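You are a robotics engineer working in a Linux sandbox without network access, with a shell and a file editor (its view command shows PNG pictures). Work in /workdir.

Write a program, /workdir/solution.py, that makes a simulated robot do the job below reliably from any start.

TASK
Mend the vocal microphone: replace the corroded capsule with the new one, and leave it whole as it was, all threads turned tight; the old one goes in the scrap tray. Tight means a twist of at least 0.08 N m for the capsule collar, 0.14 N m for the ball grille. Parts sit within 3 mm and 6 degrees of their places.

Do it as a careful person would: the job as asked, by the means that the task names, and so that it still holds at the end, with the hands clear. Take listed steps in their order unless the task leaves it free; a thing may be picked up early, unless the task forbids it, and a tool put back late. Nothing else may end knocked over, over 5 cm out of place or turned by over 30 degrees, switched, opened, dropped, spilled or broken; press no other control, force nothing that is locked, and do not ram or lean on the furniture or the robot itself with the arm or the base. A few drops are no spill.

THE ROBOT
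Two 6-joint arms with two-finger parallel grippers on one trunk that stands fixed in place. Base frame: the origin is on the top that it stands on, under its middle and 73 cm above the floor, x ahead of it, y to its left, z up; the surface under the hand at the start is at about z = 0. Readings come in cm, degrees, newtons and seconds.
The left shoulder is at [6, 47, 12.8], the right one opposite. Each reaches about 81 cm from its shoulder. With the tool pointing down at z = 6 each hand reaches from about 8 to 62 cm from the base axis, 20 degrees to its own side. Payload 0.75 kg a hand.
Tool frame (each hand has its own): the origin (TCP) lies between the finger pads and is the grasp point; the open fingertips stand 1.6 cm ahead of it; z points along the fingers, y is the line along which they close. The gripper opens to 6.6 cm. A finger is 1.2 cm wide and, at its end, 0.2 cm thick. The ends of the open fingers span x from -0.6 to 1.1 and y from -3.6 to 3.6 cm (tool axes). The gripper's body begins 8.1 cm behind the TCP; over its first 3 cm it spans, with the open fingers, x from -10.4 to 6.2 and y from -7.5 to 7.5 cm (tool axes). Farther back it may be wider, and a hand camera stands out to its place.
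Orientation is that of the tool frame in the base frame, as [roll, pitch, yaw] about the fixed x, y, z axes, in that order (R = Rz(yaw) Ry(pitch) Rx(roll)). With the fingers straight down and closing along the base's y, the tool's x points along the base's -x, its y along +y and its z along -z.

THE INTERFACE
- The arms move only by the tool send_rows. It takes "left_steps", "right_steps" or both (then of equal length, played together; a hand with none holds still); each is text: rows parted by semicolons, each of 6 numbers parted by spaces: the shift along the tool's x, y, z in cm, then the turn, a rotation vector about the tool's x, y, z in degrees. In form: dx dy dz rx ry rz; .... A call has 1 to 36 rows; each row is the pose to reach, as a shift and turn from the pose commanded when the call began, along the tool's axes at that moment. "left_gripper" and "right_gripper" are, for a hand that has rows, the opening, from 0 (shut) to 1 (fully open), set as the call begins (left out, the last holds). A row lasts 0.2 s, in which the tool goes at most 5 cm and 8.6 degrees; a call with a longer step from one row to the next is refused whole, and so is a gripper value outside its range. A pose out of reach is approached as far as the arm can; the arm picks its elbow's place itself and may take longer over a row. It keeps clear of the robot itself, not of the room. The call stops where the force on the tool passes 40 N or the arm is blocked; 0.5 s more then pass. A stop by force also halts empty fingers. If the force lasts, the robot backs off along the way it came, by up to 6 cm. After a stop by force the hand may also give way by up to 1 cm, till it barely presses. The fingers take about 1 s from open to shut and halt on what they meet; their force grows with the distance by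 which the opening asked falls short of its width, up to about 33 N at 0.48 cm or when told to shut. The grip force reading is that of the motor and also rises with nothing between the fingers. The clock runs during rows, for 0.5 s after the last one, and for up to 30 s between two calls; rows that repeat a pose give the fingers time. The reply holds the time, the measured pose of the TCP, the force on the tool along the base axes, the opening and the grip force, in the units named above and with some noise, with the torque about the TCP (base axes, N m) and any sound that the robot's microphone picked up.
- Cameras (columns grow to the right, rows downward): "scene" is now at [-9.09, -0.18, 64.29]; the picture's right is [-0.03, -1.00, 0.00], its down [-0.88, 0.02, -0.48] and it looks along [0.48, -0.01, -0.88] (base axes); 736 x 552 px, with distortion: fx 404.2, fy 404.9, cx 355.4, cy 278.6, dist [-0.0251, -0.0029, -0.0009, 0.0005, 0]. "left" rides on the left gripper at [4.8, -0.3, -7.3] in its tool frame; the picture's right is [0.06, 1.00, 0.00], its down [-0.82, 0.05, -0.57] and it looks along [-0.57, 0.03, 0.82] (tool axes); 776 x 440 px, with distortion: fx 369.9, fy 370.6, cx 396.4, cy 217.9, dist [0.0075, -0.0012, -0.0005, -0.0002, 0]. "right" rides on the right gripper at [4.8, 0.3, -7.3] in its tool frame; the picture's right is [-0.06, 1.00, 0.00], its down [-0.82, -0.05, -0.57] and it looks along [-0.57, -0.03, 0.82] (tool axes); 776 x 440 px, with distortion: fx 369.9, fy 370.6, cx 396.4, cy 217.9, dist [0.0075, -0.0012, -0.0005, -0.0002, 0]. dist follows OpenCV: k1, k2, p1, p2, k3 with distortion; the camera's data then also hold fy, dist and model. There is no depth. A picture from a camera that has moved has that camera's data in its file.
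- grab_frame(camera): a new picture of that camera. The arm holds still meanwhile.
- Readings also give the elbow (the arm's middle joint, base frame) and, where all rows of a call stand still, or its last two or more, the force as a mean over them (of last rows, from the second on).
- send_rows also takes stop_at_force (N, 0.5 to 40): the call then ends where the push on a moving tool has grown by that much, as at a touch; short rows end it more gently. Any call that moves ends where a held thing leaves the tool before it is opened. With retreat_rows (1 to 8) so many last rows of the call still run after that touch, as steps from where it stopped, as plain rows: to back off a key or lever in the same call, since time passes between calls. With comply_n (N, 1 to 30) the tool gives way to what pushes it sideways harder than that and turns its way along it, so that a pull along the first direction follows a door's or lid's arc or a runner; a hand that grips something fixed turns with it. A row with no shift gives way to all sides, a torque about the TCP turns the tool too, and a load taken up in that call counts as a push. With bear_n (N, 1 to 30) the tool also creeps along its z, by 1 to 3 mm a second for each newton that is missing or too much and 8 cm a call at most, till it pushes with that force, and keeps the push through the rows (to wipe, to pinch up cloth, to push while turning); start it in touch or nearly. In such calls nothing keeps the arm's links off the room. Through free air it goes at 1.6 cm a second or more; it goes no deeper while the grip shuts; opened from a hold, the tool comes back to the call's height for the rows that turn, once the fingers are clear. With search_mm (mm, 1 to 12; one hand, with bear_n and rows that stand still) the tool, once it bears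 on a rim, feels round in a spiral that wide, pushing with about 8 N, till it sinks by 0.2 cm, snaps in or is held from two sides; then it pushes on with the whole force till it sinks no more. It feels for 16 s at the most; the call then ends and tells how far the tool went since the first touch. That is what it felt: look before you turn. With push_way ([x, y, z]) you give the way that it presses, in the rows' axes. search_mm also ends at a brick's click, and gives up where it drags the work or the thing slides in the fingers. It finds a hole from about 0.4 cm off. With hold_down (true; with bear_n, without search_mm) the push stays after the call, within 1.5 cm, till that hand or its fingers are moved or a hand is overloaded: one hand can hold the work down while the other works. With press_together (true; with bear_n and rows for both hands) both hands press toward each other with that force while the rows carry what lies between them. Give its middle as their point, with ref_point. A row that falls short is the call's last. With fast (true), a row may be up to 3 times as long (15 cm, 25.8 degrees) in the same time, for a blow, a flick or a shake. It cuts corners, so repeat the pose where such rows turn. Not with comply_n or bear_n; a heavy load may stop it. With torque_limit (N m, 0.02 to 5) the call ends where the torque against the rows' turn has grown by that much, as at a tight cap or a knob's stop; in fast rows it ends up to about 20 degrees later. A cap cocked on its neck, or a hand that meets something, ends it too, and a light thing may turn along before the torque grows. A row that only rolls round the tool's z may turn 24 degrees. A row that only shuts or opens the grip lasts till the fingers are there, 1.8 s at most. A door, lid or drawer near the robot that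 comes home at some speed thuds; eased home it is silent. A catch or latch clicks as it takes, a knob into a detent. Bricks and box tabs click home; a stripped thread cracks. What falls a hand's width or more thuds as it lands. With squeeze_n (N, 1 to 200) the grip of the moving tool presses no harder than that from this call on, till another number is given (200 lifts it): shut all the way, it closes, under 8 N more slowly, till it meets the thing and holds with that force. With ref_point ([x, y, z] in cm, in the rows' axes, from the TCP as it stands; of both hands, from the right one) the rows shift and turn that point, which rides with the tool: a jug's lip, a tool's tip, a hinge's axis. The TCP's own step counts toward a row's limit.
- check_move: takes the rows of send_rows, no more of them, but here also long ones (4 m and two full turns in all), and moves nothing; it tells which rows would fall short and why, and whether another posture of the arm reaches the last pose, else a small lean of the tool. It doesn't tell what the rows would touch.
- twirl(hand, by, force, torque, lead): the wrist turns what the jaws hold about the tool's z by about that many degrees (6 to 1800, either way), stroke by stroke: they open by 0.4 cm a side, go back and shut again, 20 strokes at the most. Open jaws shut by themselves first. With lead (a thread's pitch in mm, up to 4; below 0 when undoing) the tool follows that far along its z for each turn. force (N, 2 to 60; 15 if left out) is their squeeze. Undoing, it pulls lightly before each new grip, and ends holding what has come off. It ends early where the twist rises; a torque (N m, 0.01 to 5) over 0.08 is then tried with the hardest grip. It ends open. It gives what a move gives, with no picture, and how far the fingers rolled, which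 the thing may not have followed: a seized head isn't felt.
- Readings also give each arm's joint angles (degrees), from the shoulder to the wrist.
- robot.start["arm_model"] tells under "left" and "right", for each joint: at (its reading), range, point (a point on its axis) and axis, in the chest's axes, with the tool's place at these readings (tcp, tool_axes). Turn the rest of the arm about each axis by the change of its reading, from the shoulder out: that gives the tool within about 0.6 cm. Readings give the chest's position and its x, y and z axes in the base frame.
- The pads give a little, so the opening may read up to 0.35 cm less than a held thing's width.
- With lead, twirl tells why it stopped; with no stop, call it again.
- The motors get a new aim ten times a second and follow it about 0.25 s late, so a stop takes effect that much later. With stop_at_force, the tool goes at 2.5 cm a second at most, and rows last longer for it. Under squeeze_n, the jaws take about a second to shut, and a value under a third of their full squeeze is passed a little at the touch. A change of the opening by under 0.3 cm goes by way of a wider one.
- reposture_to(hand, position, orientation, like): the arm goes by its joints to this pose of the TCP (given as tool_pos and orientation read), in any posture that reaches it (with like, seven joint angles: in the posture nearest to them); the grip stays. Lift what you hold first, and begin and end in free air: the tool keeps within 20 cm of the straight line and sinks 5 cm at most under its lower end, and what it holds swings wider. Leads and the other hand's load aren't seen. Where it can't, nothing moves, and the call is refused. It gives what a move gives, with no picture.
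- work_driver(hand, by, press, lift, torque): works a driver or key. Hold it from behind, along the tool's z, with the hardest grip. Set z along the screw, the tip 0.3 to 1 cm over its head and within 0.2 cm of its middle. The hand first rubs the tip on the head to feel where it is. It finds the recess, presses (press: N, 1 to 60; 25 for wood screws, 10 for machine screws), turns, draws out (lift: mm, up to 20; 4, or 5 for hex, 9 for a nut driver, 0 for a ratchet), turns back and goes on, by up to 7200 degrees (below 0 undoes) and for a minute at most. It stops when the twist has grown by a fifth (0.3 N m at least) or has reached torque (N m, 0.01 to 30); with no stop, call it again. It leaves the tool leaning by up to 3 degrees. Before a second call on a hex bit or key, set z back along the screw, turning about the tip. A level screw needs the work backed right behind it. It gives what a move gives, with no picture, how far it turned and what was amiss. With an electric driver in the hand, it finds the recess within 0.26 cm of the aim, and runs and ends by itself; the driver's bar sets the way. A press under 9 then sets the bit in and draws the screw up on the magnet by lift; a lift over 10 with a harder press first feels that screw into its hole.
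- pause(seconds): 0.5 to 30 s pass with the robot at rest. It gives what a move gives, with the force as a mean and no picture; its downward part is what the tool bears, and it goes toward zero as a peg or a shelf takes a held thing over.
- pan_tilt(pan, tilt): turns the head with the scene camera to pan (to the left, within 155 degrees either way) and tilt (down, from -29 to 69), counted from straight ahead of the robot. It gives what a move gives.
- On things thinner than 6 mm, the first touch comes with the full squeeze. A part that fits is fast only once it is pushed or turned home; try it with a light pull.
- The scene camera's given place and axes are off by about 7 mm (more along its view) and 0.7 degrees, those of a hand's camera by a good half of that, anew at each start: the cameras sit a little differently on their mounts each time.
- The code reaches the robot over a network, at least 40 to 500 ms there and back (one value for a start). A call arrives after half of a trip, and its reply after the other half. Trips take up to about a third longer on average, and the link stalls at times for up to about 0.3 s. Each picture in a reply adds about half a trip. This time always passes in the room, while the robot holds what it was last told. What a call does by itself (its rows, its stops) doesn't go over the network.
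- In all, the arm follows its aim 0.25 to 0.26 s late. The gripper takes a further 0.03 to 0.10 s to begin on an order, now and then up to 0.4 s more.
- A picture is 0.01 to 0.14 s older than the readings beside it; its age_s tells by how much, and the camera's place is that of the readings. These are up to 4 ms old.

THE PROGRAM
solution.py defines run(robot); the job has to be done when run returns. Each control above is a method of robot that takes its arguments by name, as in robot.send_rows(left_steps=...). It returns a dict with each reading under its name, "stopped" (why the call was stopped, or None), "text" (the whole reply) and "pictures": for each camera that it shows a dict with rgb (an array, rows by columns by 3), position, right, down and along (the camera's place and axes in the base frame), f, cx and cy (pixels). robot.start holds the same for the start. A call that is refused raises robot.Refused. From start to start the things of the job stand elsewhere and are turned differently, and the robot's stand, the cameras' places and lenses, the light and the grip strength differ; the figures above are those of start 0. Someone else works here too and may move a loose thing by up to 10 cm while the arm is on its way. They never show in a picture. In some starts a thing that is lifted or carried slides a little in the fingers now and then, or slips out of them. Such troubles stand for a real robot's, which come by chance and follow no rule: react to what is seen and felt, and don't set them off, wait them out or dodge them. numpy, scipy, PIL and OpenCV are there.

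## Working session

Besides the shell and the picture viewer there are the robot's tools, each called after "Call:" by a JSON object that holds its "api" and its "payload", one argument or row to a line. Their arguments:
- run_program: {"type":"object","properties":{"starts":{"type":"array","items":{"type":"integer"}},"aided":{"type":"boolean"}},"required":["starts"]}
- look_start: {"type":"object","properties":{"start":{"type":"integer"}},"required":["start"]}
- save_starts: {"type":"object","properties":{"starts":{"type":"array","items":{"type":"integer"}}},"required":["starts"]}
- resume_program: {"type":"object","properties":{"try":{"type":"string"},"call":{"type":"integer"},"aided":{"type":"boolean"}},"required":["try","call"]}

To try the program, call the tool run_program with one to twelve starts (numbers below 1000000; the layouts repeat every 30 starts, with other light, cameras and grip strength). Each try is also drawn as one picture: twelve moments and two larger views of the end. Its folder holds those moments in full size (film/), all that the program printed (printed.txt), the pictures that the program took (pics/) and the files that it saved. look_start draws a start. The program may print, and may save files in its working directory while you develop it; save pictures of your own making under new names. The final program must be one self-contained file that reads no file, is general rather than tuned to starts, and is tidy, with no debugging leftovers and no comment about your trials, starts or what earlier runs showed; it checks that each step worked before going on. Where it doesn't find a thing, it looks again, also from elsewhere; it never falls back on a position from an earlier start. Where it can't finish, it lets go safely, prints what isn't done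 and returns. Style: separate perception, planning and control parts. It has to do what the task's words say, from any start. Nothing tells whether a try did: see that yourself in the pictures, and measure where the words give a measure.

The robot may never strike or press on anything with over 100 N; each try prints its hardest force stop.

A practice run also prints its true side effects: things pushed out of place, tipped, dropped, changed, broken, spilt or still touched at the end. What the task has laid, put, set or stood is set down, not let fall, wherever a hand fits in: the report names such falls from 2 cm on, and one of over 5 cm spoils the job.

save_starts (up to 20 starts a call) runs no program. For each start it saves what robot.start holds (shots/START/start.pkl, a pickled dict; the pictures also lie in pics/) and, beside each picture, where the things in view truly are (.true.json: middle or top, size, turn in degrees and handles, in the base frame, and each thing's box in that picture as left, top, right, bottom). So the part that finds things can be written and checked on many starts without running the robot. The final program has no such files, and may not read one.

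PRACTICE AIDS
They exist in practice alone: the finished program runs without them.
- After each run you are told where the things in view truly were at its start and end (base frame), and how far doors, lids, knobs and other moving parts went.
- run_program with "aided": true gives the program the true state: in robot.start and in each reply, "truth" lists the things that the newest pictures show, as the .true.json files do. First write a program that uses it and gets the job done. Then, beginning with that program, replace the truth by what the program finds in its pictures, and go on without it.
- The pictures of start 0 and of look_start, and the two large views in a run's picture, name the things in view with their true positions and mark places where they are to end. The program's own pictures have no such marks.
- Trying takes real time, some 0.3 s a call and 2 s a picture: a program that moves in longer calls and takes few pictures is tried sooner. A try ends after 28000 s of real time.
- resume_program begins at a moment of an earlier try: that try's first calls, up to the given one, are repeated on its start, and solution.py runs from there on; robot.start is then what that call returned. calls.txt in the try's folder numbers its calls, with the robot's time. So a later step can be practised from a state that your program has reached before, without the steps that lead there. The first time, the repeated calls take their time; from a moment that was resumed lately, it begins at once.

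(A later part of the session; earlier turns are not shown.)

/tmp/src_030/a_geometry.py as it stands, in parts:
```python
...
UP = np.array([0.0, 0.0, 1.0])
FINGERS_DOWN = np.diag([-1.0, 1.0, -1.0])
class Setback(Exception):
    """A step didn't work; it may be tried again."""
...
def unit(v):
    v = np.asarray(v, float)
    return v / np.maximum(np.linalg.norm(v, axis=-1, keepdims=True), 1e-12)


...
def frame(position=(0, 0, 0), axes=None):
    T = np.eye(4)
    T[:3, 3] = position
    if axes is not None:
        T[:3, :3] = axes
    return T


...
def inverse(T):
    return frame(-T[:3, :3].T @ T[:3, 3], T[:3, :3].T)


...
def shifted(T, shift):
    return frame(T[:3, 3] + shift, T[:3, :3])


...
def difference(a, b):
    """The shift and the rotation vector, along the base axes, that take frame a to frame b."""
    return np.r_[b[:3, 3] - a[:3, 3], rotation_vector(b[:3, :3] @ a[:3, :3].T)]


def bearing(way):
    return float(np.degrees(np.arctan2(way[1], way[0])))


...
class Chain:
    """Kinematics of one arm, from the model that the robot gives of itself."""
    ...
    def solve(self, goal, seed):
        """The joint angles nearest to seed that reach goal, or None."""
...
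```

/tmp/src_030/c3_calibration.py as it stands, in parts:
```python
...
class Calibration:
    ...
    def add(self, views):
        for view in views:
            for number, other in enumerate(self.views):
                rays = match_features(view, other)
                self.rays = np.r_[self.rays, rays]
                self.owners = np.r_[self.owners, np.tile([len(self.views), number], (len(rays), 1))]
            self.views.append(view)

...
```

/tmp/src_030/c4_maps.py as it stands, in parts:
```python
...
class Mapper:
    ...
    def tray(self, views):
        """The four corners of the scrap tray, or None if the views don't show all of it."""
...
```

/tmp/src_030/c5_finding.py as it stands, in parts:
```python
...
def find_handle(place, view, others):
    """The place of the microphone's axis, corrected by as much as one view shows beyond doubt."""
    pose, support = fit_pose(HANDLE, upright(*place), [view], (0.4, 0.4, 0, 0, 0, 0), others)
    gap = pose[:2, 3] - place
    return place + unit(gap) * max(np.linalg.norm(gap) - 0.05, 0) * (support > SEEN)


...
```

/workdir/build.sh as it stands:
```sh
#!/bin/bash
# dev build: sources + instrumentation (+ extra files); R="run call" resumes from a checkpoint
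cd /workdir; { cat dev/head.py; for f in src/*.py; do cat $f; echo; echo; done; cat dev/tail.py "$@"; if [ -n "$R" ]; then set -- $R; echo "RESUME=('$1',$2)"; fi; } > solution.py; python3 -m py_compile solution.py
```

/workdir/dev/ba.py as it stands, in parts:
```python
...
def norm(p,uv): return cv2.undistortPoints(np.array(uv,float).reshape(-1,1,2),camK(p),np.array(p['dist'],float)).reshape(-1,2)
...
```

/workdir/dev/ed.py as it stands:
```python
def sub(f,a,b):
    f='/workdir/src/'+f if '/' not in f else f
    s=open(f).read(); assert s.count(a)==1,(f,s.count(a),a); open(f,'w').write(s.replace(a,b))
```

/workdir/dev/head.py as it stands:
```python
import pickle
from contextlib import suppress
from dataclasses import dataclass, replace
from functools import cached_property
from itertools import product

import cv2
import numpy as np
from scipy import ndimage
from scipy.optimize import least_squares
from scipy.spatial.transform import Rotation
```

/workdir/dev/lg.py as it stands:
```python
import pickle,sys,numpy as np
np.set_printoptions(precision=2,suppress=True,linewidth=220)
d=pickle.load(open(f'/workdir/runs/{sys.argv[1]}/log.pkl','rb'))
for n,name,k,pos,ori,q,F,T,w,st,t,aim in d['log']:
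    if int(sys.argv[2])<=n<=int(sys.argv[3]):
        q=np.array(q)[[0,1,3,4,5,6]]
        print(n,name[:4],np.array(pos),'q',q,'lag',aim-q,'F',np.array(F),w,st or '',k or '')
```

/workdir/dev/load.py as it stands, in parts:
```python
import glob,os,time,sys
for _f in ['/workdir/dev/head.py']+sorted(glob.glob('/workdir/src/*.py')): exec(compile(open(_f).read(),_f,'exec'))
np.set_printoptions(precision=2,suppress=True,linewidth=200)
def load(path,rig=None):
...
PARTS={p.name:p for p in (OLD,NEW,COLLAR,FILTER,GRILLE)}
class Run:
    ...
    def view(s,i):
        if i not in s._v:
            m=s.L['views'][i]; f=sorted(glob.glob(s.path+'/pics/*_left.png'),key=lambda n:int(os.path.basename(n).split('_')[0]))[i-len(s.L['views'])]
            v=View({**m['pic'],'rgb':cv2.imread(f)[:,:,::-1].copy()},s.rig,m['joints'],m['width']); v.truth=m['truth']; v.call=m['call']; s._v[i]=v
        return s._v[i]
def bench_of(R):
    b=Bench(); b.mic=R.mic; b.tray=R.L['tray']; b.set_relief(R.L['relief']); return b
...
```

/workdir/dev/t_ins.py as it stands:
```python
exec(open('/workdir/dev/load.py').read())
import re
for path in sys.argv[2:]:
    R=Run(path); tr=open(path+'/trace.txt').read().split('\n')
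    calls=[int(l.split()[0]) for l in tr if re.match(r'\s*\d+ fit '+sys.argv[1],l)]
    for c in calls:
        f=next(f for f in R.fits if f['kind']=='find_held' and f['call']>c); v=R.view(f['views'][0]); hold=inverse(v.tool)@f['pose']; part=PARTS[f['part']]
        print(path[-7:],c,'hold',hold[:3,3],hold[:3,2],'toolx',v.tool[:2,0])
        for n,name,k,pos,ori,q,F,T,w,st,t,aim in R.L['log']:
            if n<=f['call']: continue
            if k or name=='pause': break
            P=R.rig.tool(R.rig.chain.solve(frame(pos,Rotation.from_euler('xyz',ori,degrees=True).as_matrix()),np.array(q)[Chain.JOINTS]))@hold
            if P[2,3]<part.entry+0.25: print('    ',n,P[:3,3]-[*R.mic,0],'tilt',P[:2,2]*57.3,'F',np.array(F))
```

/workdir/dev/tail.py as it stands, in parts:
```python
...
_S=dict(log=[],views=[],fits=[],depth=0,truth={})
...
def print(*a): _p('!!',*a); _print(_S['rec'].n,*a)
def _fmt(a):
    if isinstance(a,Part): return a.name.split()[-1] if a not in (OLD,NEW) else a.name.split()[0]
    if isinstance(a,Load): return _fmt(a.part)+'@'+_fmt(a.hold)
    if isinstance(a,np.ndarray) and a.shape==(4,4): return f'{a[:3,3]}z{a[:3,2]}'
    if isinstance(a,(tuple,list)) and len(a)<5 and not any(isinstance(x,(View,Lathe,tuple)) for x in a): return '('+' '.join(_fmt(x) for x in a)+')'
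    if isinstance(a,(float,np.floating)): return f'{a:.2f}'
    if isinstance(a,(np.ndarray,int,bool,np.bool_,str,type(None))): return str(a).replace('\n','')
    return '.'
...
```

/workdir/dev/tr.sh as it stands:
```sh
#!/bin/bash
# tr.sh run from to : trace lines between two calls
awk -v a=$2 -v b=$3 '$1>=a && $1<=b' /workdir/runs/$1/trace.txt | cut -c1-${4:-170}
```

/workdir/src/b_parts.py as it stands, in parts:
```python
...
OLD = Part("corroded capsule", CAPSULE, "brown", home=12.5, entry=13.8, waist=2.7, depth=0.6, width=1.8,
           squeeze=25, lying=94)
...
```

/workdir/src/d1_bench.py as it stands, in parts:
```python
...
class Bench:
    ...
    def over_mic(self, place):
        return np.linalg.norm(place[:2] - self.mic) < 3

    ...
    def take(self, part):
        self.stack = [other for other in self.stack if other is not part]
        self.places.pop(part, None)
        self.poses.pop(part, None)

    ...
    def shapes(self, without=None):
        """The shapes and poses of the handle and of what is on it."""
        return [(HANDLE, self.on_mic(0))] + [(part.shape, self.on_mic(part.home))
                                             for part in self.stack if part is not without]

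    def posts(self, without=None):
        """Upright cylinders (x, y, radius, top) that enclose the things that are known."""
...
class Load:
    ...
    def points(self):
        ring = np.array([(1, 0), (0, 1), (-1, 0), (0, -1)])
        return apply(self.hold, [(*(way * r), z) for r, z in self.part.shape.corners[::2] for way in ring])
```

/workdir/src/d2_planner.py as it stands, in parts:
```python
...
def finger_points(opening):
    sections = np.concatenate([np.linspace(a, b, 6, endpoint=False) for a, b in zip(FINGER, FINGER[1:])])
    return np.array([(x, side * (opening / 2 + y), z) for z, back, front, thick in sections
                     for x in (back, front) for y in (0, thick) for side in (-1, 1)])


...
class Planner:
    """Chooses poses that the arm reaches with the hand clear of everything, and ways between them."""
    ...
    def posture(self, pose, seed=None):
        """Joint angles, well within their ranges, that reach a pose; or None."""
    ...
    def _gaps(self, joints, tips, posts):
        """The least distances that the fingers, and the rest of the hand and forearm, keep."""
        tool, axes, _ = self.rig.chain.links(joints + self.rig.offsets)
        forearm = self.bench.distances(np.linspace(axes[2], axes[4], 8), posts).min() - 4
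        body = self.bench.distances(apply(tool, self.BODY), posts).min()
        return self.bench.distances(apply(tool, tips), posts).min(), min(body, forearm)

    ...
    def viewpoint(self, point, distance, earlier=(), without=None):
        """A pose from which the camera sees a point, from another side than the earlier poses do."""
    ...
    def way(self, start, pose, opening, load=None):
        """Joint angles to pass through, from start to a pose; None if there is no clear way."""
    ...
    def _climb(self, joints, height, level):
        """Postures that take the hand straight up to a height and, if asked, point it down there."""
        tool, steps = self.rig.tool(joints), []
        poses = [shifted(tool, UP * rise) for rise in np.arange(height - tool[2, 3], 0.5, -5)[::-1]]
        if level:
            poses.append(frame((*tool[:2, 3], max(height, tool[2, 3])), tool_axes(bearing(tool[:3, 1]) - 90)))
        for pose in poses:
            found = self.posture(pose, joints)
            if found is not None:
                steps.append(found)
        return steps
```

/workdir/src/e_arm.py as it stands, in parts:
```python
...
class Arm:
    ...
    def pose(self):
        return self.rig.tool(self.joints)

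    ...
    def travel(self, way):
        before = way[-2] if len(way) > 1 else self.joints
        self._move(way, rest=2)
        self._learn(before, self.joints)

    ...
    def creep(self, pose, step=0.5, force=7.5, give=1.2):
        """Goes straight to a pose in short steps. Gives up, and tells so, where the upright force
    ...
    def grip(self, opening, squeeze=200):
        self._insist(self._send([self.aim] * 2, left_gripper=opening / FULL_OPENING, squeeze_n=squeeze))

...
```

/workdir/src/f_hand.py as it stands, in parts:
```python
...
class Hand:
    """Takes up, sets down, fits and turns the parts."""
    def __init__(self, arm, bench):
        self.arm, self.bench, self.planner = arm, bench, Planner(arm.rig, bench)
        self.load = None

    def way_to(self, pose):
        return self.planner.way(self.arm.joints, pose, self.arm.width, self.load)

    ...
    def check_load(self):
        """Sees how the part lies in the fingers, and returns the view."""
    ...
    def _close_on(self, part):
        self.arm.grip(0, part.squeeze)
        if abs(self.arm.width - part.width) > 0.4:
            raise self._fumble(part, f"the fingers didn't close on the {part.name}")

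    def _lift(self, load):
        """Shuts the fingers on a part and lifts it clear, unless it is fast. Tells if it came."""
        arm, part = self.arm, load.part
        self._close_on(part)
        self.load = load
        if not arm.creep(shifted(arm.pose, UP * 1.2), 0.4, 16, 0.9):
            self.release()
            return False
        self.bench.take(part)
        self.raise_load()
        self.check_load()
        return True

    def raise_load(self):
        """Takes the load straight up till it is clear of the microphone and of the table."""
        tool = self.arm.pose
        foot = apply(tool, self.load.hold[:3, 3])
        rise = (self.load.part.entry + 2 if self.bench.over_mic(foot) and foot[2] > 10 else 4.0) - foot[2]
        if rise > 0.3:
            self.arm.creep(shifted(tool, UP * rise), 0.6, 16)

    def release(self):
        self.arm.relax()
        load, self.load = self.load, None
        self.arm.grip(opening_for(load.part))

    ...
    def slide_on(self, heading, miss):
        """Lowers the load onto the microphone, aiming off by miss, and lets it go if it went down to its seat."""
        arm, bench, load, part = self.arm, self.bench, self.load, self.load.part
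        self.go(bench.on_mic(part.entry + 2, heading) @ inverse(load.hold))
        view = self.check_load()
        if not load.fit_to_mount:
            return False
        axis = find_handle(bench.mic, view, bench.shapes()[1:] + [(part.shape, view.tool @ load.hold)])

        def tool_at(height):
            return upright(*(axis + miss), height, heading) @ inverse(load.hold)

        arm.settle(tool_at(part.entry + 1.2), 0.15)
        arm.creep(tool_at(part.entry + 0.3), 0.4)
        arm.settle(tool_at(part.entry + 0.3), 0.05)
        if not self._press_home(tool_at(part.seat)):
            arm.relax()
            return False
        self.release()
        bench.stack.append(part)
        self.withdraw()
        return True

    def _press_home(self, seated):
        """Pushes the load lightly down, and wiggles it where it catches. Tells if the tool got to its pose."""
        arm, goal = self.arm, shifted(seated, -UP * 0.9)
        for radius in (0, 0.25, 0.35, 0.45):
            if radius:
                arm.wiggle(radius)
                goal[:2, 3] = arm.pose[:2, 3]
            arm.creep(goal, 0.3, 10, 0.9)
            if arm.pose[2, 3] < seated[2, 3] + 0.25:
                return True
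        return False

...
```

View /workdir/dev/v.png

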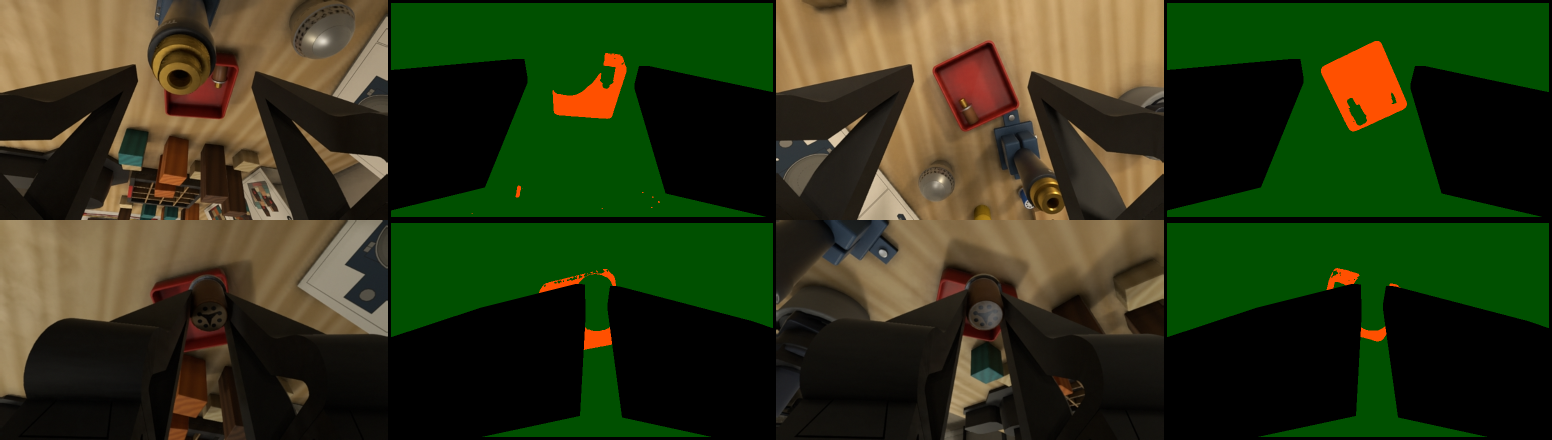

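```bash
cd /workdir && cat > dev/t_way.py <<'E'
exec(open('/workdir/dev/load.py').read())
from multiprocessing import Pool
def f(n):
    rng=np.random.default_rng(n); R=Run(f'/workdir/runs/030_start{n}'); b=bench_of(R); P=Planner(R.rig,b); poses=[]
    for pt,d in ((b.tray.mean(0),26),(b.tray.mean(0),19),(b.mic+[7,-3],19),(b.mic+[-6,3],19),(b.mic+[3,8],28),(b.mic+[12,5],19)):
        E=[]
        for _ in range(3):
            v=P.viewpoint(np.array([*pt,1.]),d,E)
            if v is not None: E.append(v)
        poses+=E
    bad=0; t=time.time(); N=40
    for _ in range(N):
        a,c=rng.choice(len(poses),2,replace=False); bad+=P.way(P.posture(poses[a]),poses[c],6.6) is None
    return n,len(poses),bad,round((time.time()-t)/N,1)
print(Pool(os.cpu_count()).map(f,(1,15,17,22,25,27,5,16)))
E
nproc; python3 dev/t_way.py; python3 - <<'E'
exec(open('dev/ed.py').read())
sub('d2_planner.py','''        """Postures that take the hand straight up to a height and, if asked, point it down there."""
        tool, steps = self.rig.tool(joints), []
''','''        """Postures that take the hand up to a height, as straight as its reach allows, and, if asked, point it down there."""
        tool, steps = self.rig.tool(joints), []
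        inward = unit((self.rig.chain.points[0] - tool[:3, 3]) * (1, 1, 0))
''')
sub('d2_planner.py','''            found = self.posture(pose, joints)
            if found is not None:
                steps.append(found)
        return steps''','''            postures = (self.posture(shifted(pose, inward * way), joints) for way in (0, 2, 5, 9))
            steps += islice((found for found in postures if found is not None), 1)
        return steps''')
sub('/workdir/dev/head.py',"import product","import islice, product")
E
python3 dev/t_way.py
```

```text
2
[(1, 18, 0, 0.2), (15, 18, 0, 0.2), (17, 18, 0, 0.2), (22, 18, 11, 1.2), (25, 18, 0, 0.3), (27, 18, 0, 0.3), (5, 18, 13, 0.9), (16, 18, 6, 0.8)]
[(1, 18, 0, 0.2), (15, 18, 0, 0.3), (17, 18, 0, 0.1), (22, 18, 0, 1.0), (25, 18, 1, 0.3), (27, 18, 0, 0.3), (5, 18, 12, 1.0), (16, 18, 0, 0.8)]
```

```bash
cd /workdir && cat > dev/t_way2.py <<'E'
exec(open('/workdir/dev/load.py').read())
n=5; R=Run(f'/workdir/runs/030_start{n}'); b=bench_of(R); P=Planner(R.rig,b); poses=[]
rel=R.L['relief']; im=cv2.applyColorMap((rel[::-1,::-1]*9).astype(np.uint8),cv2.COLORMAP_JET); cv2.imwrite('dev/v.png',cv2.resize(im,None,fx=4,fy=4,interpolation=0))
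home=P.posture(frame((18,22,25),FINGERS_DOWN)); tips,posts=finger_points(6.6),b.posts()
for pt,d in ((b.tray.mean(0),26),(b.tray.mean(0),19),(b.mic+[7,-3],19),(b.mic+[-6,3],19),(b.mic+[3,8],28),(b.mic+[12,5],19)):
    E=[]
    for _ in range(3):
        v=P.viewpoint(np.array([*pt,1.]),d,E); E.append(v)
        if P.way(home,v,6.6) is None:
            q=P.posture(v); print(v[:3,3],v[:3,2],q,P._gaps(q,tips,posts))
            for h in (16,23):
                print('  ',[ (R.rig.tool(j)[:3,3].round(1).tolist(),np.round(P._gaps(j,tips,posts),1).tolist()) for j in P._climb(q,h,False)])
E
python3 dev/t_way2.py
```

```text
[21.13 -7.44  9.71] [ 0.  0. -1.] [74.47 48.91 37.79  1.36 93.3  29.91] (np.float64(0.8139894688020672), np.float64(0.9319908941213466))
   [([21.1, -7.4, 11.0], [0.8, 0.9]), ([20.6, -5.5, 16.0], [0.1, 4.9])]
   [([21.1, -7.4, 13.0], [0.9, 2.2]), ([20.6, -5.5, 18.0], [0.5, 6.9]), ([19.8, -2.6, 23.0], [3.3, 11.4])]
[21.13 -7.44  9.71] [ 0.  0. -1.] [74.47 48.91 37.79  1.36 93.3  29.91] (np.float64(0.8139894688020672), np.float64(0.9319908941213466))
   [([21.1, -7.4, 11.0], [0.8, 0.9]), ([20.6, -5.5, 16.0], [0.1, 4.9])]
   [([21.1, -7.4, 13.0], [0.9, 2.2]), ([20.6, -5.5, 18.0], [0.5, 6.9]), ([19.8, -2.6, 23.0], [3.3, 11.4])]
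```

View /workdir/dev/v.png

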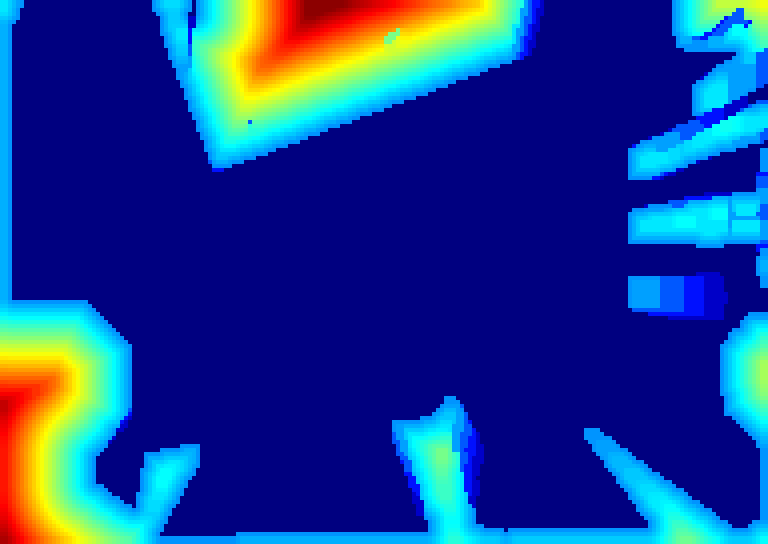

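```bash
cd /workdir && ./build.sh
```

```text
(no output)
```

Call:
{"api": "run_program", "payload": {
  "starts": [17,27,25,22],
  "aided": true
}}

```text
start 17: the program ran to its end; ended at 1011 s after 786 calls; force stops 0; side effects: none; picture: runs/031_start17/film.png
truly, at the start (base frame, cm): new capsule middle [9.1, 12.7, 1.0], turned 172.0 degrees; ball grille middle [19.8, 10.0, 15.1], turned -90.0 degrees; scrap tray top [18.2, -5.3, 0.4], turned -91.0 degrees; diffuser leaflet middle [56.7, -42.0, 13.3], turned -90.0 degrees; diffuser frame middle [27.3, -42.0, 1.6], turned -90.0 degrees; extra long block middle [40.8, -25.5, 5.3], turned -91.0 degrees; medium block middle [24.8, -58.5, 2.8], turned -99.0 degrees; microphone leaflet middle [49.5, 13.0, 13.3], turned -80.0 degrees; short block middle [32.8, -25.5, 1.5], turned -91.0 degrees; long block middle [24.8, -25.5, 4.0], turned -83.0 degrees; extra long block middle [32.8, -17.5, 5.3], turned -85.0 degrees; short block middle [40.8, -17.5, 1.5], turned -94.0 degrees; long block middle [24.8, -17.5, 4.0], turned -94.0 degrees; short block middle [16.8, -25.5, 1.5], turned -83.0 degrees; capsule stand middle [9.8, 20.1, 1.3], turned -93.0 degrees
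truly, at the end (base frame, cm): ball grille middle [19.8, 10.0, 15.1], turned -12.0 degrees; corroded capsule middle [18.2, -5.6, 2.4], turned -87.0 degrees; scrap tray top [18.2, -5.3, 0.4], turned -91.0 degrees; capsule stand middle [9.8, 20.1, 1.3], turned -93.0 degrees; diffuser leaflet middle [56.7, -42.0, 13.3], turned -90.0 degrees; diffuser frame middle [27.3, -42.0, 1.6], turned -90.0 degrees; extra long block middle [40.8, -25.5, 5.3], turned -91.0 degrees; medium block middle [24.8, -58.5, 2.8], turned -99.0 degrees; short block middle [32.8, -25.5, 1.5], turned -91.0 degrees; scrap tray middle [18.2, -5.3, 1.4], turned -91.0 degrees; microphone leaflet middle [49.5, 13.0, 13.3], turned -80.0 degrees; long block middle [24.8, -25.5, 4.0], turned -83.0 degrees; extra long block middle [32.8, -17.5, 5.3], turned -85.0 degrees; short block middle [40.8, -17.5, 1.5], turned -94.0 degrees; long block middle [24.8, -17.5, 4.0], turned -94.0 degrees; short block middle [16.8, -25.5, 1.5], turned -83.0 degrees
384 Setback: stopped in row 1 (left hand): the held thing left the tool; the commanded pose is now the measured one
786 The microphone is mended and the corroded capsule is in the scrap tray.
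786 END real 733s cpu 51s ['new', 'collar', 'filter', 'grille'] True

start 27: the program ran to its end; ended at 968 s after 715 calls; force stops 0; side effects: none; picture: runs/031_start27/film.png
truly, at the start (base frame, cm): new capsule middle [18.7, 18.6, 2.0], turned 150.0 degrees; ball grille middle [19.8, 10.0, 15.1], turned -90.0 degrees; scrap tray top [12.7, -2.4, 0.4], turned -86.0 degrees; diffuser frame middle [27.3, -42.0, 1.6], turned -90.0 degrees; medium block middle [24.8, -58.5, 2.8], turned -99.0 degrees; diffuser leaflet middle [56.7, -42.0, 13.3], turned -90.0 degrees; long block middle [24.8, -25.5, 4.0], turned -83.0 degrees; extra long block middle [40.8, -25.5, 5.3], turned -91.0 degrees; short block middle [32.8, -25.5, 1.5], turned -91.0 degrees; short block middle [16.8, -25.5, 1.5], turned -83.0 degrees; extra long block middle [32.8, -17.5, 5.3], turned -85.0 degrees; capsule stand middle [22.3, 21.4, 1.3], turned -78.0 degrees; long block middle [24.8, -17.5, 4.0], turned -94.0 degrees; microphone leaflet middle [46.3, 12.5, 13.3], turned -102.0 degrees; medium block middle [16.8, -17.5, 2.8], turned -88.0 degrees; short block middle [40.8, -17.5, 1.5], turned -94.0 degrees
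truly, at the end (base frame, cm): ball grille middle [19.8, 10.0, 15.1], turned 31.0 degrees; corroded capsule middle [12.5, -2.6, 2.4], turned -90.0 degrees; scrap tray top [12.7, -2.4, 0.4], turned -86.0 degrees; capsule stand middle [22.3, 21.4, 1.3], turned -78.0 degrees; diffuser frame middle [27.3, -42.0, 1.6], turned -90.0 degrees; medium block middle [24.8, -58.5, 2.8], turned -99.0 degrees; microphone leaflet middle [46.3, 12.5, 13.3], turned -102.0 degrees; scrap tray middle [12.7, -2.4, 1.4], turned -86.0 degrees; diffuser leaflet middle [56.7, -42.0, 13.3], turned -90.0 degrees; long block middle [24.8, -25.5, 4.0], turned -83.0 degrees; extra long block middle [40.8, -25.5, 5.3], turned -91.0 degrees; short block middle [32.8, -25.5, 1.5], turned -91.0 degrees; short block middle [16.8, -25.5, 1.5], turned -83.0 degrees; extra long block middle [32.8, -17.5, 5.3], turned -85.0 degrees; long block middle [24.8, -17.5, 4.0], turned -94.0 degrees; medium block middle [16.8, -17.5, 2.8], turned -88.0 degrees
411 Setback: the capsule collar didn't slide on
715 The microphone is mended and the corroded capsule is in the scrap tray.
715 END real 684s cpu 39s ['new', 'collar', 'filter', 'grille'] True

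start 25: the program ran to its end; ended at 1094 s after 698 calls; force stops 0; side effects: none; picture: runs/031_start25/film.png
truly, at the start (base frame, cm): new capsule middle [12.5, 0.0, 2.0], turned -77.0 degrees; ball grille middle [14.8, 5.0, 15.1], turned -90.0 degrees; scrap tray top [15.7, -12.2, 0.4], turned -98.0 degrees; diffuser leaflet middle [51.7, -47.0, 13.3], turned -90.0 degrees; microphone leaflet middle [40.5, 13.9, 13.3], turned -86.0 degrees; extra long block middle [35.8, -30.5, 5.3], turned -91.0 degrees; capsule stand middle [11.8, 18.0, 1.3], turned -90.0 degrees; diffuser frame middle [22.3, -47.0, 1.6], turned -90.0 degrees; short block middle [27.8, -30.5, 1.5], turned -91.0 degrees; long block middle [19.8, -30.5, 4.0], turned -83.0 degrees; extra long block middle [27.8, -22.5, 5.3], turned -85.0 degrees; short block middle [35.8, -22.5, 1.5], turned -94.0 degrees; medium block middle [19.8, -63.5, 2.8], turned -99.0 degrees; scrap tray middle [15.7, -12.2, 1.4], turned -98.0 degrees; long block middle [19.8, -22.5, 4.0], turned -94.0 degrees; short block middle [11.8, -30.5, 1.5], turned -83.0 degrees
truly, at the end (base frame, cm): ball grille middle [14.8, 5.0, 15.1], turned -42.0 degrees; corroded capsule middle [13.5, -9.8, 1.4], turned -177.0 degrees; scrap tray top [15.8, -12.3, 0.4], turned -98.0 degrees; diffuser leaflet middle [51.7, -47.0, 13.3], turned -90.0 degrees; capsule stand middle [11.8, 18.0, 1.3], turned -90.0 degrees; microphone leaflet middle [40.5, 13.9, 13.3], turned -86.0 degrees; extra long block middle [35.8, -30.5, 5.3], turned -91.0 degrees; diffuser frame middle [22.3, -47.0, 1.6], turned -90.0 degrees; short block middle [27.8, -30.5, 1.5], turned -91.0 degrees; long block middle [19.8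, -30.5, 4.0], turned -83.0 degrees; extra long block middle [27.8, -22.5, 5.3], turned -85.0 degrees; short block middle [35.8, -22.5, 1.5], turned -94.0 degrees; medium block middle [19.8, -63.5, 2.8], turned -99.0 degrees; long block middle [19.8, -22.5, 4.0], turned -94.0 degrees; scrap tray middle [15.8, -12.3, 1.4], turned -98.0 degrees; short block middle [11.8, -30.5, 1.5], turned -83.0 degrees
698 The microphone is mended and the corroded capsule is in the scrap tray.
698 END real 757s cpu 48s ['new', 'collar', 'filter', 'grille'] True

start 22: the program ran to its end; ended at 909 s after 725 calls; force stops 0; side effects: none; picture: runs/031_start22/film.png
truly, at the start (base frame, cm): new capsule middle [24.3, 7.5, 1.0], turned 17.0 degrees; ball grille middle [19.8, 0.0, 15.1], turned -90.0 degrees; scrap tray top [23.6, -17.1, 0.4], turned -69.0 degrees; extra long block middle [40.8, -35.5, 5.3], turned -91.0 degrees; diffuser leaflet middle [56.7, -52.0, 13.3], turned -90.0 degrees; microphone leaflet middle [50.6, 9.2, 13.3], turned -75.0 degrees; short block middle [32.8, -35.5, 1.5], turned -91.0 degrees; diffuser frame middle [27.3, -52.0, 1.6], turned -90.0 degrees; capsule stand middle [16.8, 13.0, 1.3], turned -90.0 degrees; long block middle [24.8, -35.5, 4.0], turned -83.0 degrees; extra long block middle [32.8, -27.5, 5.3], turned -85.0 degrees; short block middle [40.8, -27.5, 1.5], turned -94.0 degrees; long block middle [24.8, -27.5, 4.0], turned -94.0 degrees; medium block middle [24.8, -68.5, 2.8], turned -99.0 degrees; scrap tray middle [23.6, -17.1, 1.4], turned -69.0 degrees; short block middle [16.8, -35.5, 1.5], turned -83.0 degrees
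truly, at the end (base frame, cm): ball grille middle [19.8, 0.0, 15.1], turned -16.0 degrees; corroded capsule middle [22.2, -16.5, 1.4], turned -156.0 degrees; scrap tray top [23.6, -17.3, 0.4], turned -69.0 degrees; capsule stand middle [16.8, 13.0, 1.3], turned -90.0 degrees; extra long block middle [40.8, -35.5, 5.3], turned -91.0 degrees; diffuser leaflet middle [56.7, -52.0, 13.3], turned -90.0 degrees; short block middle [32.8, -35.5, 1.5], turned -91.0 degrees; diffuser frame middle [27.3, -52.0, 1.6], turned -90.0 degrees; long block middle [24.8, -35.5, 4.0], turned -83.0 degrees; extra long block middle [32.8, -27.5, 5.3], turned -85.0 degrees; short block middle [40.8, -27.5, 1.5], turned -94.0 degrees; long block middle [24.8, -27.5, 4.0], turned -94.0 degrees; medium block middle [24.8, -68.5, 2.8], turned -99.0 degrees; short block middle [16.8, -35.5, 1.5], turned -83.0 degrees; microphone leaflet middle [50.6, 9.2, 13.3], turned -75.0 degrees; medium block middle [16.8, -27.5, 2.8], turned -88.0 degrees
379 Setback: the capsule collar isn't where it was
725 The microphone is mended and the corroded capsule is in the scrap tray.
725 END real 674s cpu 46s ['new', 'collar', 'filter', 'grille'] True
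```

```bash
cd /workdir && python3 dev/t_ins.py new runs/031_start27 runs/031_start17 runs/031_start25 runs/031_start22 | awk '{ if ($1 ~ /start/ || 1) print }' | head -60; dev/tr.sh 031_start27 370 440 | grep -v "creep.*True"; dev/tr.sh 031_start17 300 460 | grep -v "creep.*True"
```

```text
start27 329 hold [0.49 0.03 3.18] [-0.02  0.   -1.  ] toolx [-0.26  0.97]
     335 [-0.04  0.   14.  ] tilt [0.02 0.12] F [ 0.1 -1.6  2. ]
     336 [-0.04  0.02 13.96] tilt [-0.04 -0.01] F [-1.3  3.5 -2.8]
     342 [-0.    0.06 13.94] tilt [ 0.03 -0.19] F [ 1.8 -5.4  0.4]
     343 [-0.02  0.11 13.95] tilt [ 0.07 -0.29] F [ 0.1 -0.6 -3.2]
     344 [ 0.    0.02 13.99] tilt [-0.04 -0.01] F [ 1.8 -3.2 -0.6]
     346 [ 0.05 -0.01 13.94] tilt [0.02 0.12] F [ 0.9 -2.6  2.2]
     347 [ 0.06 -0.02 13.67] tilt [-0.15  0.27] F [0.1 0.3 1.7]
     348 [ 0.09  0.01 13.62] tilt [-0.11  0.18] F [-1.1  5.   8.3]
     349 [ 0.14  0.01 13.53] tilt [-0.15  0.27] F [ 0.7  2.9 15.2]
     350 [ 0.13  0.15 12.39] tilt [ 0.28 -0.85] F [ 1.5 -1.3 -0.7]
     351 [ 0.12  0.13 12.38] tilt [ 0.02 -0.2 ] F [ 1.4 -4.2  5. ]
     352 [ 0.14  0.1  12.38] tilt [-0.19  0.37] F [-1.8  2.5 15.6]
     353 [ 0.14  0.1  12.38] tilt [-0.19  0.37] F [ 0.3 -2.8  1.6]
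start17 419 hold [-1.15 -0.06  2.99] [ 0.73  0.   -0.68] toolx [-0.67 -0.  ]
     425 [-0.04  0.01 14.  ] tilt [0.06 0.1 ] F [ 0.7 -1.3  2.9]
     426 [ 0.01  0.06 14.04] tilt [-0.15 -0.02] F [-2.   2.4 -3.3]
     427 [ 0.06 -0.04 13.75] tilt [-0.13  0.05] F [ 0.9 -0.3  1.6]
     428 [ 0.02  0.06 13.42] tilt [ 0.27 -0.09] F [ 3.5 -5.1  0.8]
     429 [ 0.03  0.05 13.14] tilt [0.03 0.28] F [ 2.8 -1.9  2.1]
     430 [ 0.01  0.06 12.9 ] tilt [0.11 0.01] F [ 0.3 -0.5  3. ]
     431 [ 0.01  0.05 12.57] tilt [ 0.  -0.1] F [ 2.  -3.   4.4]
     432 [ 0.05  0.04 12.48] tilt [0.02 0.04] F [ 2.9 -1.2  6.5]
     433 [ 0.05  0.03 12.47] tilt [0.16 0.3 ] F [ 2.5 -0.2 10.8]
     434 [ 0.05  0.05 12.48] tilt [0.17 0.37] F [-0.1 -0.4 -0.3]
start25 342 hold [1.46 0.08 3.07] [-0.32 -0.   -0.95] toolx [-0.25  0.92]
     349 [ 0.17  0.04 13.95] tilt [-0.14 -0.3 ] F [-0.7  4.5 -2.1]
     352 [ 0.08 -0.09 13.88] tilt [-0.05  0.14] F [ 0.2 -2.5  2. ]
     353 [ 0.04 -0.12 13.6 ] tilt [-0.01  0.04] F [ 0.5 -0.5  4.4]
     354 [ 0.07 -0.15 13.57] tilt [0.03 0.25] F [ 0.6  1.8 11.4]
     355 [ 0.11 -0.05 12.7 ] tilt [ 0.1  -0.45] F [-0.7  0.9 -1.3]
     356 [ 0.1  -0.08 12.46] tilt [-0.04  0.14] F [-0.6 -3.2  4.5]
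     357 [ 0.1  -0.08 12.46] tilt [-0.03  0.13] F [-2.2  4.6 11.7]
     358 [ 0.1  -0.08 12.46] tilt [-0.03  0.13] F [-0.6  1.4 -1.4]
start22 350 hold [-2.02  0.12  2.3 ] [ 0.9  -0.01 -0.43] toolx [-0.3 -0.3]
     357 [ 0.03  0.1  13.79] tilt [-0.13 -0.21] F [ 0.5 -0.5  2.7]
     358 [ 0.09 -0.   13.51] tilt [-0.03 -0.2 ] F [-1.3  1.2  2.2]
     359 [ 0.05 -0.   13.27] tilt [0.09 0.25] F [ 1.7 -1.8  2.9]
     360 [ 0.04  0.   13.13] tilt [0.02 0.32] F [ 1.3 -1.4  2.7]
     361 [ 0.05  0.02 12.68] tilt [0.22 0.06] F [0.1 0.3 2.1]
     362 [ 0.06 -0.01 12.48] tilt [ 0.24 -0.13] F [0.9 0.7 2. ]
     363 [ 0.05 -0.02 12.48] tilt [0.4  0.14] F [1.5 1.4 8.2]
     364 [ 0.05 -0.04 12.47] tilt [0.43 0.4 ] F [ 2.5  3.  13.1]
     365 [ 0.05 -0.04 12.46] tilt [0.33 0.36] F [1.2 2.  1.9]
 389   find_held collar [0.69 0.04 1.9 ]z[ 0.  0. -1.] sup 0.79 err[ 0.27 -0.39 -0.03] tilt 1/0 0.3s
 389 fitting -> -75 0.0s
 389 fit collar -75
 389  slide_on -75 [0. 0.]
 391   find_held collar [0.7  0.04 1.89]z[-0.  0. -1.] sup 0.70 err[ 0.14 -0.31 -0.08] tilt 0/1 0.2s
 391   find_handle [0. 0.]
 401    creep 18.71->14.44 False err [-0.03 -0.01  2.83] F [-1.   1.3 12.5] n 6
 404    creep 17.24->14.44 False err [ 0.02 -0.04  2.78] F [-0.9  1.2 14.3] n 2
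 407    creep 17.14->14.44 False err [ 0.02 -0.02  2.67] F [ 0.6  0.6 13.1] n 2
 410    creep 16.19->14.44 False err [0.03 0.02 1.43] F [ 0.4 -1.3 10.4] n 2
 411 !! Setback: the capsule collar didn't slide on
 411 recover
 420 fitting -> -45 0.0s
 420 fit collar -45
 420  slide_on -45 [-0.  0.]
 422   find_held collar [0.93 0.05 1.66]z[-0.22 -0.02 -0.98] sup 0.72 err[ 0.18 -0.21 -0.03] tilt 12/13 0.3s
 422   find_handle [0. 0.]
 302    creep 5.04->4.00 False err [ 0.01 -0.19  0.51] F [ 1.7 -7.5 12.2] n 4
 311  check_scrap
 311   find_tray
 315   holds -> True 0.0s
 315 take new
 315  pick new [ 8.75 14.91  1.28]z[-0.11 -0.99 -0.11]
 317   find_again new [ 8.73 14.91  1.15]z[-0.1  -0.99 -0.1 ] sup 0.59 err[-0.35  0.27 -0.05] tilt 96/94 0.2s
 336   find_held new [ 3.2  -0.1   0.89]z[-1.    0.01 -0.  ] sup 0.51 err[-0.3   0.28 -0.06] tilt 96/95 0.3s
 336 park new@[ 3.2  -0.1   0.89]z[-1.    0.01 -0.  ]
 336  parking -> [23.3  27.4   1.15]z[ 0.26  0.96 -0.07] 3.3s
 336  set_down [23.3  27.4   1.15]z[ 0.26  0.96 -0.07]
 338   find_held new [ 3.18 -0.1   1.21]z[-1.    0.01 -0.09] sup 0.50 err[-0.72  0.82 -0.19] tilt 90/90 0.4s
 349    creep 2.53->1.35 False err [0.01 0.01 0.28] F [-1.   1.2  8.9] n 4
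 358 take new
 358  pick new [23.3  27.4   1.15]z[ 0.26  0.96 -0.07]
 360   find_again new [23.2  27.33  1.15]z[ 0.28  0.96 -0.05] sup 0.69 err[-0.84  0.75  0.05] tilt 93/94 0.2s
 377    settle [-0.02  0.   -0.05 -0.02  0.    0.13] n 7
 384   STOP stopped in row 1 (left hand): the held thing left the tool; the commanded pose is now the measured one
 384 !! Setback: stopped in row 1 (left hand): the held thing left the tool; the commanded pose is now the measured one
 384 recover
 394 find new
 394  _inspect new [24.   30.52]
 398   find_resting new [20.41 29.2   1.16]z[ 0.47  0.87 -0.1 ] sup 0.57 err[-0.85  0.63 -0.04] tilt 96/95 2.6s
 398 take new
 398  pick new [20.41 29.2   1.16]z[ 0.47  0.87 -0.1 ]
 401   find_again new [20.31 29.01  1.17]z[ 0.48  0.87 -0.09] sup 0.66 err[-0.94  0.45  0.  ] tilt 95/95 0.1s
 419   find_held new [-1.25 -0.04  3.07]z[ 0.74 -0.   -0.67] sup 0.64 err[-0.85  0.5  -0.01] tilt 96/95 0.2s
 419 fitting -> 0 0.0s
 419 fit new 0
 419  slide_on 0 [0. 0.]
 421   find_held new [-1.15 -0.06  2.99]z[ 0.73  0.   -0.68] sup 0.67 err[-0.14  0.59  0.02] tilt 1/0 0.2s
 421   find_handle [-0.02  0.05]
 432   SOUND ['heard: snap']
 433    creep 16.92->14.48 False err [0.08 0.01 0.87] F [ 2.5 -0.2 10.8] n 7
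 443 secure new
 447  find_on_microphone new [19.35 10.46 12.43]z[0.   0.01 1.  ] sup 0.68 err[-0.21  0.57 -0.1 ] tilt 1/0 0.4s
 447 take collar
 447  pick collar [18. 24.  0.]z[0. 0. 1.]
 449   find_again collar [17.95 24.01 -0.04]z[0. 0. 1.] sup 0.72 err[-0.7   0.59 -0.09] tilt 0/0 0.1s
```

```bash
cd /workdir && cat > dev/t_bias.py <<'E'
exec(open('/workdir/dev/load.py').read())
import re
def pose_at(R,l): 
    n,name,k,pos,ori,q=l[:6]
    return R.rig.tool(R.rig.chain.solve(frame(pos,Rotation.from_euler('xyz',ori,degrees=True).as_matrix()),np.array(q)[Chain.JOINTS]))
for path in sys.argv[1:]:
    R=Run(path); tr=open(path+'/trace.txt').read().split('\n'); out=[]; L=R.L['log']
    for l in tr:
        m=re.match(r'\s*(\d+) fit (\w+) (\S+)',l)
        if m:
            c=int(m[1]); f=next(f for f in R.fits if f['kind']=='find_held' and f['call']>c); v=R.view(f['views'][0]); hold=inverse(v.tool)@f['pose']; part=PARTS[f['part']]
            i=next(i for i,l in enumerate(L) if l[0]>f['call'] and (l[2] or l[1]=='pause'))
            P=pose_at(R,L[i-1])@hold
            if P[2,3]<part.seat+.25: out.append(f'{m[2]} {P[:2,3]-R.mic}')
    f=next(f for f in R.fits if f['kind']=='find_held' and f['part']==OLD.name); v=R.view(f['views'][0]); hold=inverse(v.tool)@f['pose']
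    i=max(i for i,l in enumerate(L) if l[0]<f['call'] and l[2].get('left_gripper')==0)
    fm=[f for f in R.fits if f['kind']=='find_on_microphone']
    print(path[-7:],'OLD',(pose_at(R,L[i])@hold)[:2,3]-R.mic,(pose_at(R,L[i+2])@hold)[:2,3]-R.mic,'h%.0f'%(bearing(v.tool[:3,1])-90),*out)
E
python3 dev/t_bias.py runs/030* runs/031*
```

```text
_start1 OLD [-0.08 -0.05] [-0.08 -0.04] h-75 new [-0.06 -0.04] collar [-0.05 -0.07] filter [0.01 0.  ] grille [-0.08 -0.04]
start15 OLD [-0.06  0.04] [-0.09  0.06] h-75 new [-0.05  0.05] collar [-0.11  0.01] filter [-0.08 -0.07] grille [-0.1   0.03]
start16 OLD [0.11 0.06] [0.14 0.04] h-75 new [0.12 0.03] collar [0.15 0.01] filter [ 0.06 -0.01] grille [ 0.15 -0.02]
start17 OLD [-0.06  0.15] [-0.03  0.17] h-75
start20 OLD [-0.12  0.12] [-0.11  0.12] h-75 new [-0.12  0.07] collar [-0.1   0.01] filter [-0.06 -0.01] grille [-0.13  0.06]
start21 OLD [-0.01 -0.08] [-0.   -0.05] h-75 new [ 0.03 -0.17] collar [ 0.03 -0.13] filter [-0.01 -0.01] grille [ 0.01 -0.16]
start22 OLD [ 0.17 -0.14] [ 0.16 -0.12] h-75 new [ 0.03 -0.02] collar [ 0.16 -0.05] filter [0.08 0.06] grille [ 0.16 -0.08]
start25 OLD [ 0.09 -0.03] [ 0.09 -0.  ] h-75 new [ 0.12 -0.09] collar [ 0.1  -0.06] filter [ 0.05 -0.01] grille [ 0.09 -0.08]
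start27 OLD [0.16 0.13] [0.14 0.15] h-75 new [0.   0.06] collar [0.06 0.06] filter [-0.04 -0.02] grille [0.04 0.05]
_start5 OLD [ 0.08 -0.02] [ 0.11 -0.06] h-75 new [ 0.11 -0.09] collar [ 0.11 -0.08] filter [0.08 0.02] grille [ 0.12 -0.15]
start17 OLD [-0.06  0.14] [-0.04  0.2 ] h-76 new [0.05 0.05] collar [-0.02  0.04] filter [-0.06  0.02] grille [-0.04  0.07]
start22 OLD [ 0.17 -0.02] [ 0.17 -0.06] h-75 new [ 0.05 -0.04] collar [ 0.14 -0.05] filter [ 0.05 -0.02] grille [ 0.16 -0.04]
start25 OLD [ 0.08 -0.04] [0.06 0.01] h-75 new [ 0.1  -0.08] collar [ 0.07 -0.07] filter [0.06 0.02] grille [ 0.08 -0.09]
start27 OLD [0.15 0.14] [0.15 0.17] h-75 new [0.14 0.1 ] collar [0.1 0.1] filter [0.02 0.01] grille [0.09 0.11]
```

```bash
cd /workdir && python3 dev/lg.py 031_start17 377 386 | cut -c1-32,100-220; for c in 1942 2269 2469; do python3 dev/lg.py 030_start17 $((c-4)) $c | cut -c1-32,100-190; echo; done; grep -h "left the tool" runs/03*/trace.txt runs/029*/trace.txt | grep -c Setback
```

```text
377 send [25.95 30.34  2.11] q [0.38 -0.03 -0.57] F [ 3.7 -0.7 -2.6] 3.55  
378 send [25.91 30.31  2.14] q [0.15 -0.22 -0.07] F [1.7 0.5 0. ] 1.66  {'left_gripper': 0.0, 'squeeze_n': 25}
379 send [25.83 30.24  2.54] q [0.25 -0.92 -0.67] F [-0.6 -1.  -5.6] 1.66  
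380 send [25.85 30.21  3.  ] q [0.46 -0.39 -1.18] F [-0.4  0.3 -5.3] 1.66  
381 send [25.85 30.24  3.41] q [0.53 -0.69 -0.95] F [-0.4  0.5 -4.4] 1.66  
382 send [25.82 30.27  3.99] q [0.41 -0.65 -1.39] F [-1.   0.1 -4.3] 1.66  
383 send [25.8  30.25  4.71] q [0.73 -0.77 -1.76] F [-1.   0.  -3.8] 0.47  
384 send [25.87 30.2   4.81] q [0.02 -0.08  0.23] F [-0.5 -0.1  2.6] 0.01 stopped in row 1 (left hand): the held thing left the tool; the commanded pose 
385 paus [25.86 30.2   4.8 ] q [0.01 -0.04  0.09] F [-0.6  0.5  2.6] 0.01  {'seconds': 1.5}
386 send [25.85 30.22  4.78] q [0.01 -0.04 -0.51] F [-0.4 -0.1  0.4] 1.49  {'left_gripper': 0.2287878787878788, 'squeeze_n': 200}
1938 send [23.16 29.04  2.91] q -0.92  0.7 ] F [ 0.9  1.  -3.6] 1.66  
1939 send [23.25 29.    3.36] q -0.43  2.69] F [ 0.   0.5 -3.4] 1.66  
1940 send [23.24 28.88  4.02] q -1.18  3.38] F [ 1.3  1.1 -4.6] 1.66  
1941 send [23.23 29.01  4.62] q -1.49  2.38] F [ 0.8  0.1 -4.5] 1.71  
1942 send [23.35 28.87  5.18] q -0.88  1.23] F [ 0.9 -0.9 -0.3] 0.0 stopped in row 1 (left hand): the held thing left the t

2265 send [23.89 28.6   4.68] q -1.64  3.91] F [ 0.4  0.9 -5.3] 1.68  
2266 send [23.78 28.58  5.35] q -1.36  4.13] F [-0.4 -0.1 -4.7] 1.68  
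2267 send [23.98 28.69  5.73] q -1.21  1.15] F [ 0.8  1.  -4.6] 1.68  
2269 send [24.22 30.24  6.69] q .82  -4.69  66.87] F [-1.8  2.1  1.1] 0.01 stopped in row 10 (left hand): the held thing le

2465 send [24.76 28.5   3.51] q -1.36 -2.67] F [-0.4 -0.4 -4.8] 1.64  
2466 send [24.76 28.3   3.93] q -1.35 -1.22] F [-1.1  0.1 -4.8] 1.64  
2467 send [24.68 28.34  4.28] q -1.3  -0.45] F [ 0.6 -0.7 -5.5] 1.64  
2468 send [24.66 28.36  4.9 ] q -1.77 -1.61] F [ 0.9  0.5 -5.5] 1.64  
2469 send [24.46 28.23  5.54] q -2.02  0.58] F [-0.4  0.1  0.5] 0.0 stopped in row 1 (left hand): the held thing left the t

4
```

```bash
cd /workdir && python3 - <<'E'
exec(open('dev/ed.py').read())
sub('f_hand.py','''        self.load = None

    def way_to''','''        self.load = None
        self.lesson = None  # the tool's pose, and the place of the part, as the old capsule was gripped in its socket

    def way_to''')
sub('f_hand.py','''        self.load = load
        if not arm.creep(shifted(arm.pose, UP * 1.2), 0.4, 16, 0.9):
            self.release()
            return False
        self.bench.take(part)
        self.raise_load()
        self.check_load()
        return True
''','''        self.load, gripped, fitted = load, arm.pose, part in bench.stack
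        if not arm.creep(shifted(gripped, UP * 1.2), 0.4, 16, 0.9):
            self.release()
            return False
        bench.take(part)
        self.raise_load()
        self.check_load()
        place = (gripped @ load.hold)[:2, 3]
        if part is OLD and fitted and load.seen and np.linalg.norm(place - bench.mic) < 0.27:
            self.lesson = gripped, place
        return True
''')
sub('f_hand.py','''        arm, part = self.arm, load.part
        self._close_on(part)''','''        arm, bench, part = self.arm, self.bench, load.part
        self._close_on(part)''')
sub('f_hand.py','''        axis = find_handle(bench.mic, view, bench.shapes()[1:] + [(part.shape, view.tool @ load.hold)])
''','''        axis = self._axis(view)
''')
sub('f_hand.py','''    def _press_home(self, seated):''','''    def _axis(self, view):
        """Where to aim the load: where the old capsule came from, if the hand is turned as it was then."""
        if self.lesson is not None and np.linalg.norm(difference(self.lesson[0], view.tool)[3:]) < 22:
            return self.lesson[1]
        hiding = self.bench.shapes()[1:] + [(self.load.part.shape, view.tool @ self.load.hold)]
        return find_handle(self.bench.mic, view, hiding)

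    def _press_home(self, seated):''')
E
cat > dev/drops.py <<'E'

# ---- practice only: let go of the load on purpose, to exercise the recovery
_D=dict(rng=None,done=set())
def _drop(hand,where):
    if not hand.load: return
    if _D['rng'] is None:
        _D['rng']=np.random.default_rng(int(_S['rec'].start['pictures']['left']['rgb'].sum()))
        keys=[(p,w,ph) for p in ('grille','filter','collar') for w in ('raised','mid') for ph in (0,1)]+[('corroded','raised',0),('corroded','mid',0),('new','raised',1),('new','mid',1)]+[(p,'over',1) for p in ('new','collar','filter','grille')]
        _D['plan']=PLAN or [keys[i] for i in _D['rng'].choice(len(keys),5,replace=False)]; print('PLAN',_D['plan'])
    key=(_fmt(hand.load.part),where,int(_S['job'].scrapped))
    if key in _D['plan'] and key not in _D['done']:
        _D['done'].add(key); a=hand.arm; a.grip(hand.load.part.width+0.8); a.grip(0); print('DROP',key,a.pose[:3,3]); raise Setback('dropped on purpose')
PLAN=None
def _raise(s,_f=Hand.raise_load): _f(s); _drop(s,'raised')
Hand.raise_load=_raise
def _go(s,pose,_f=Hand.go):
    if s.load and pose is not None and (w:=s.way_to(pose)) is not None and 'plan' in _D and (k:=(_fmt(s.load.part),'mid',int(_S['job'].scrapped))) in _D['plan'] and k not in _D['done']:
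        w=[s.arm.joints]+w; i=int(np.argmax([np.abs(a-b)[:3].max() for a,b in zip(w,w[1:])])); u=_D['rng'].uniform(.3,.7); s.arm.travel(w[1:i+1]+[w[i]*u+w[i+1]*(1-u)]); _drop(s,'mid')
    _f(s,pose)
    if s.load and s.bench.over_mic(pose[:3,3]): _drop(s,'over')
Hand.go=_go
E
./build.sh dev/drops.py
```

```text
(no output)
```

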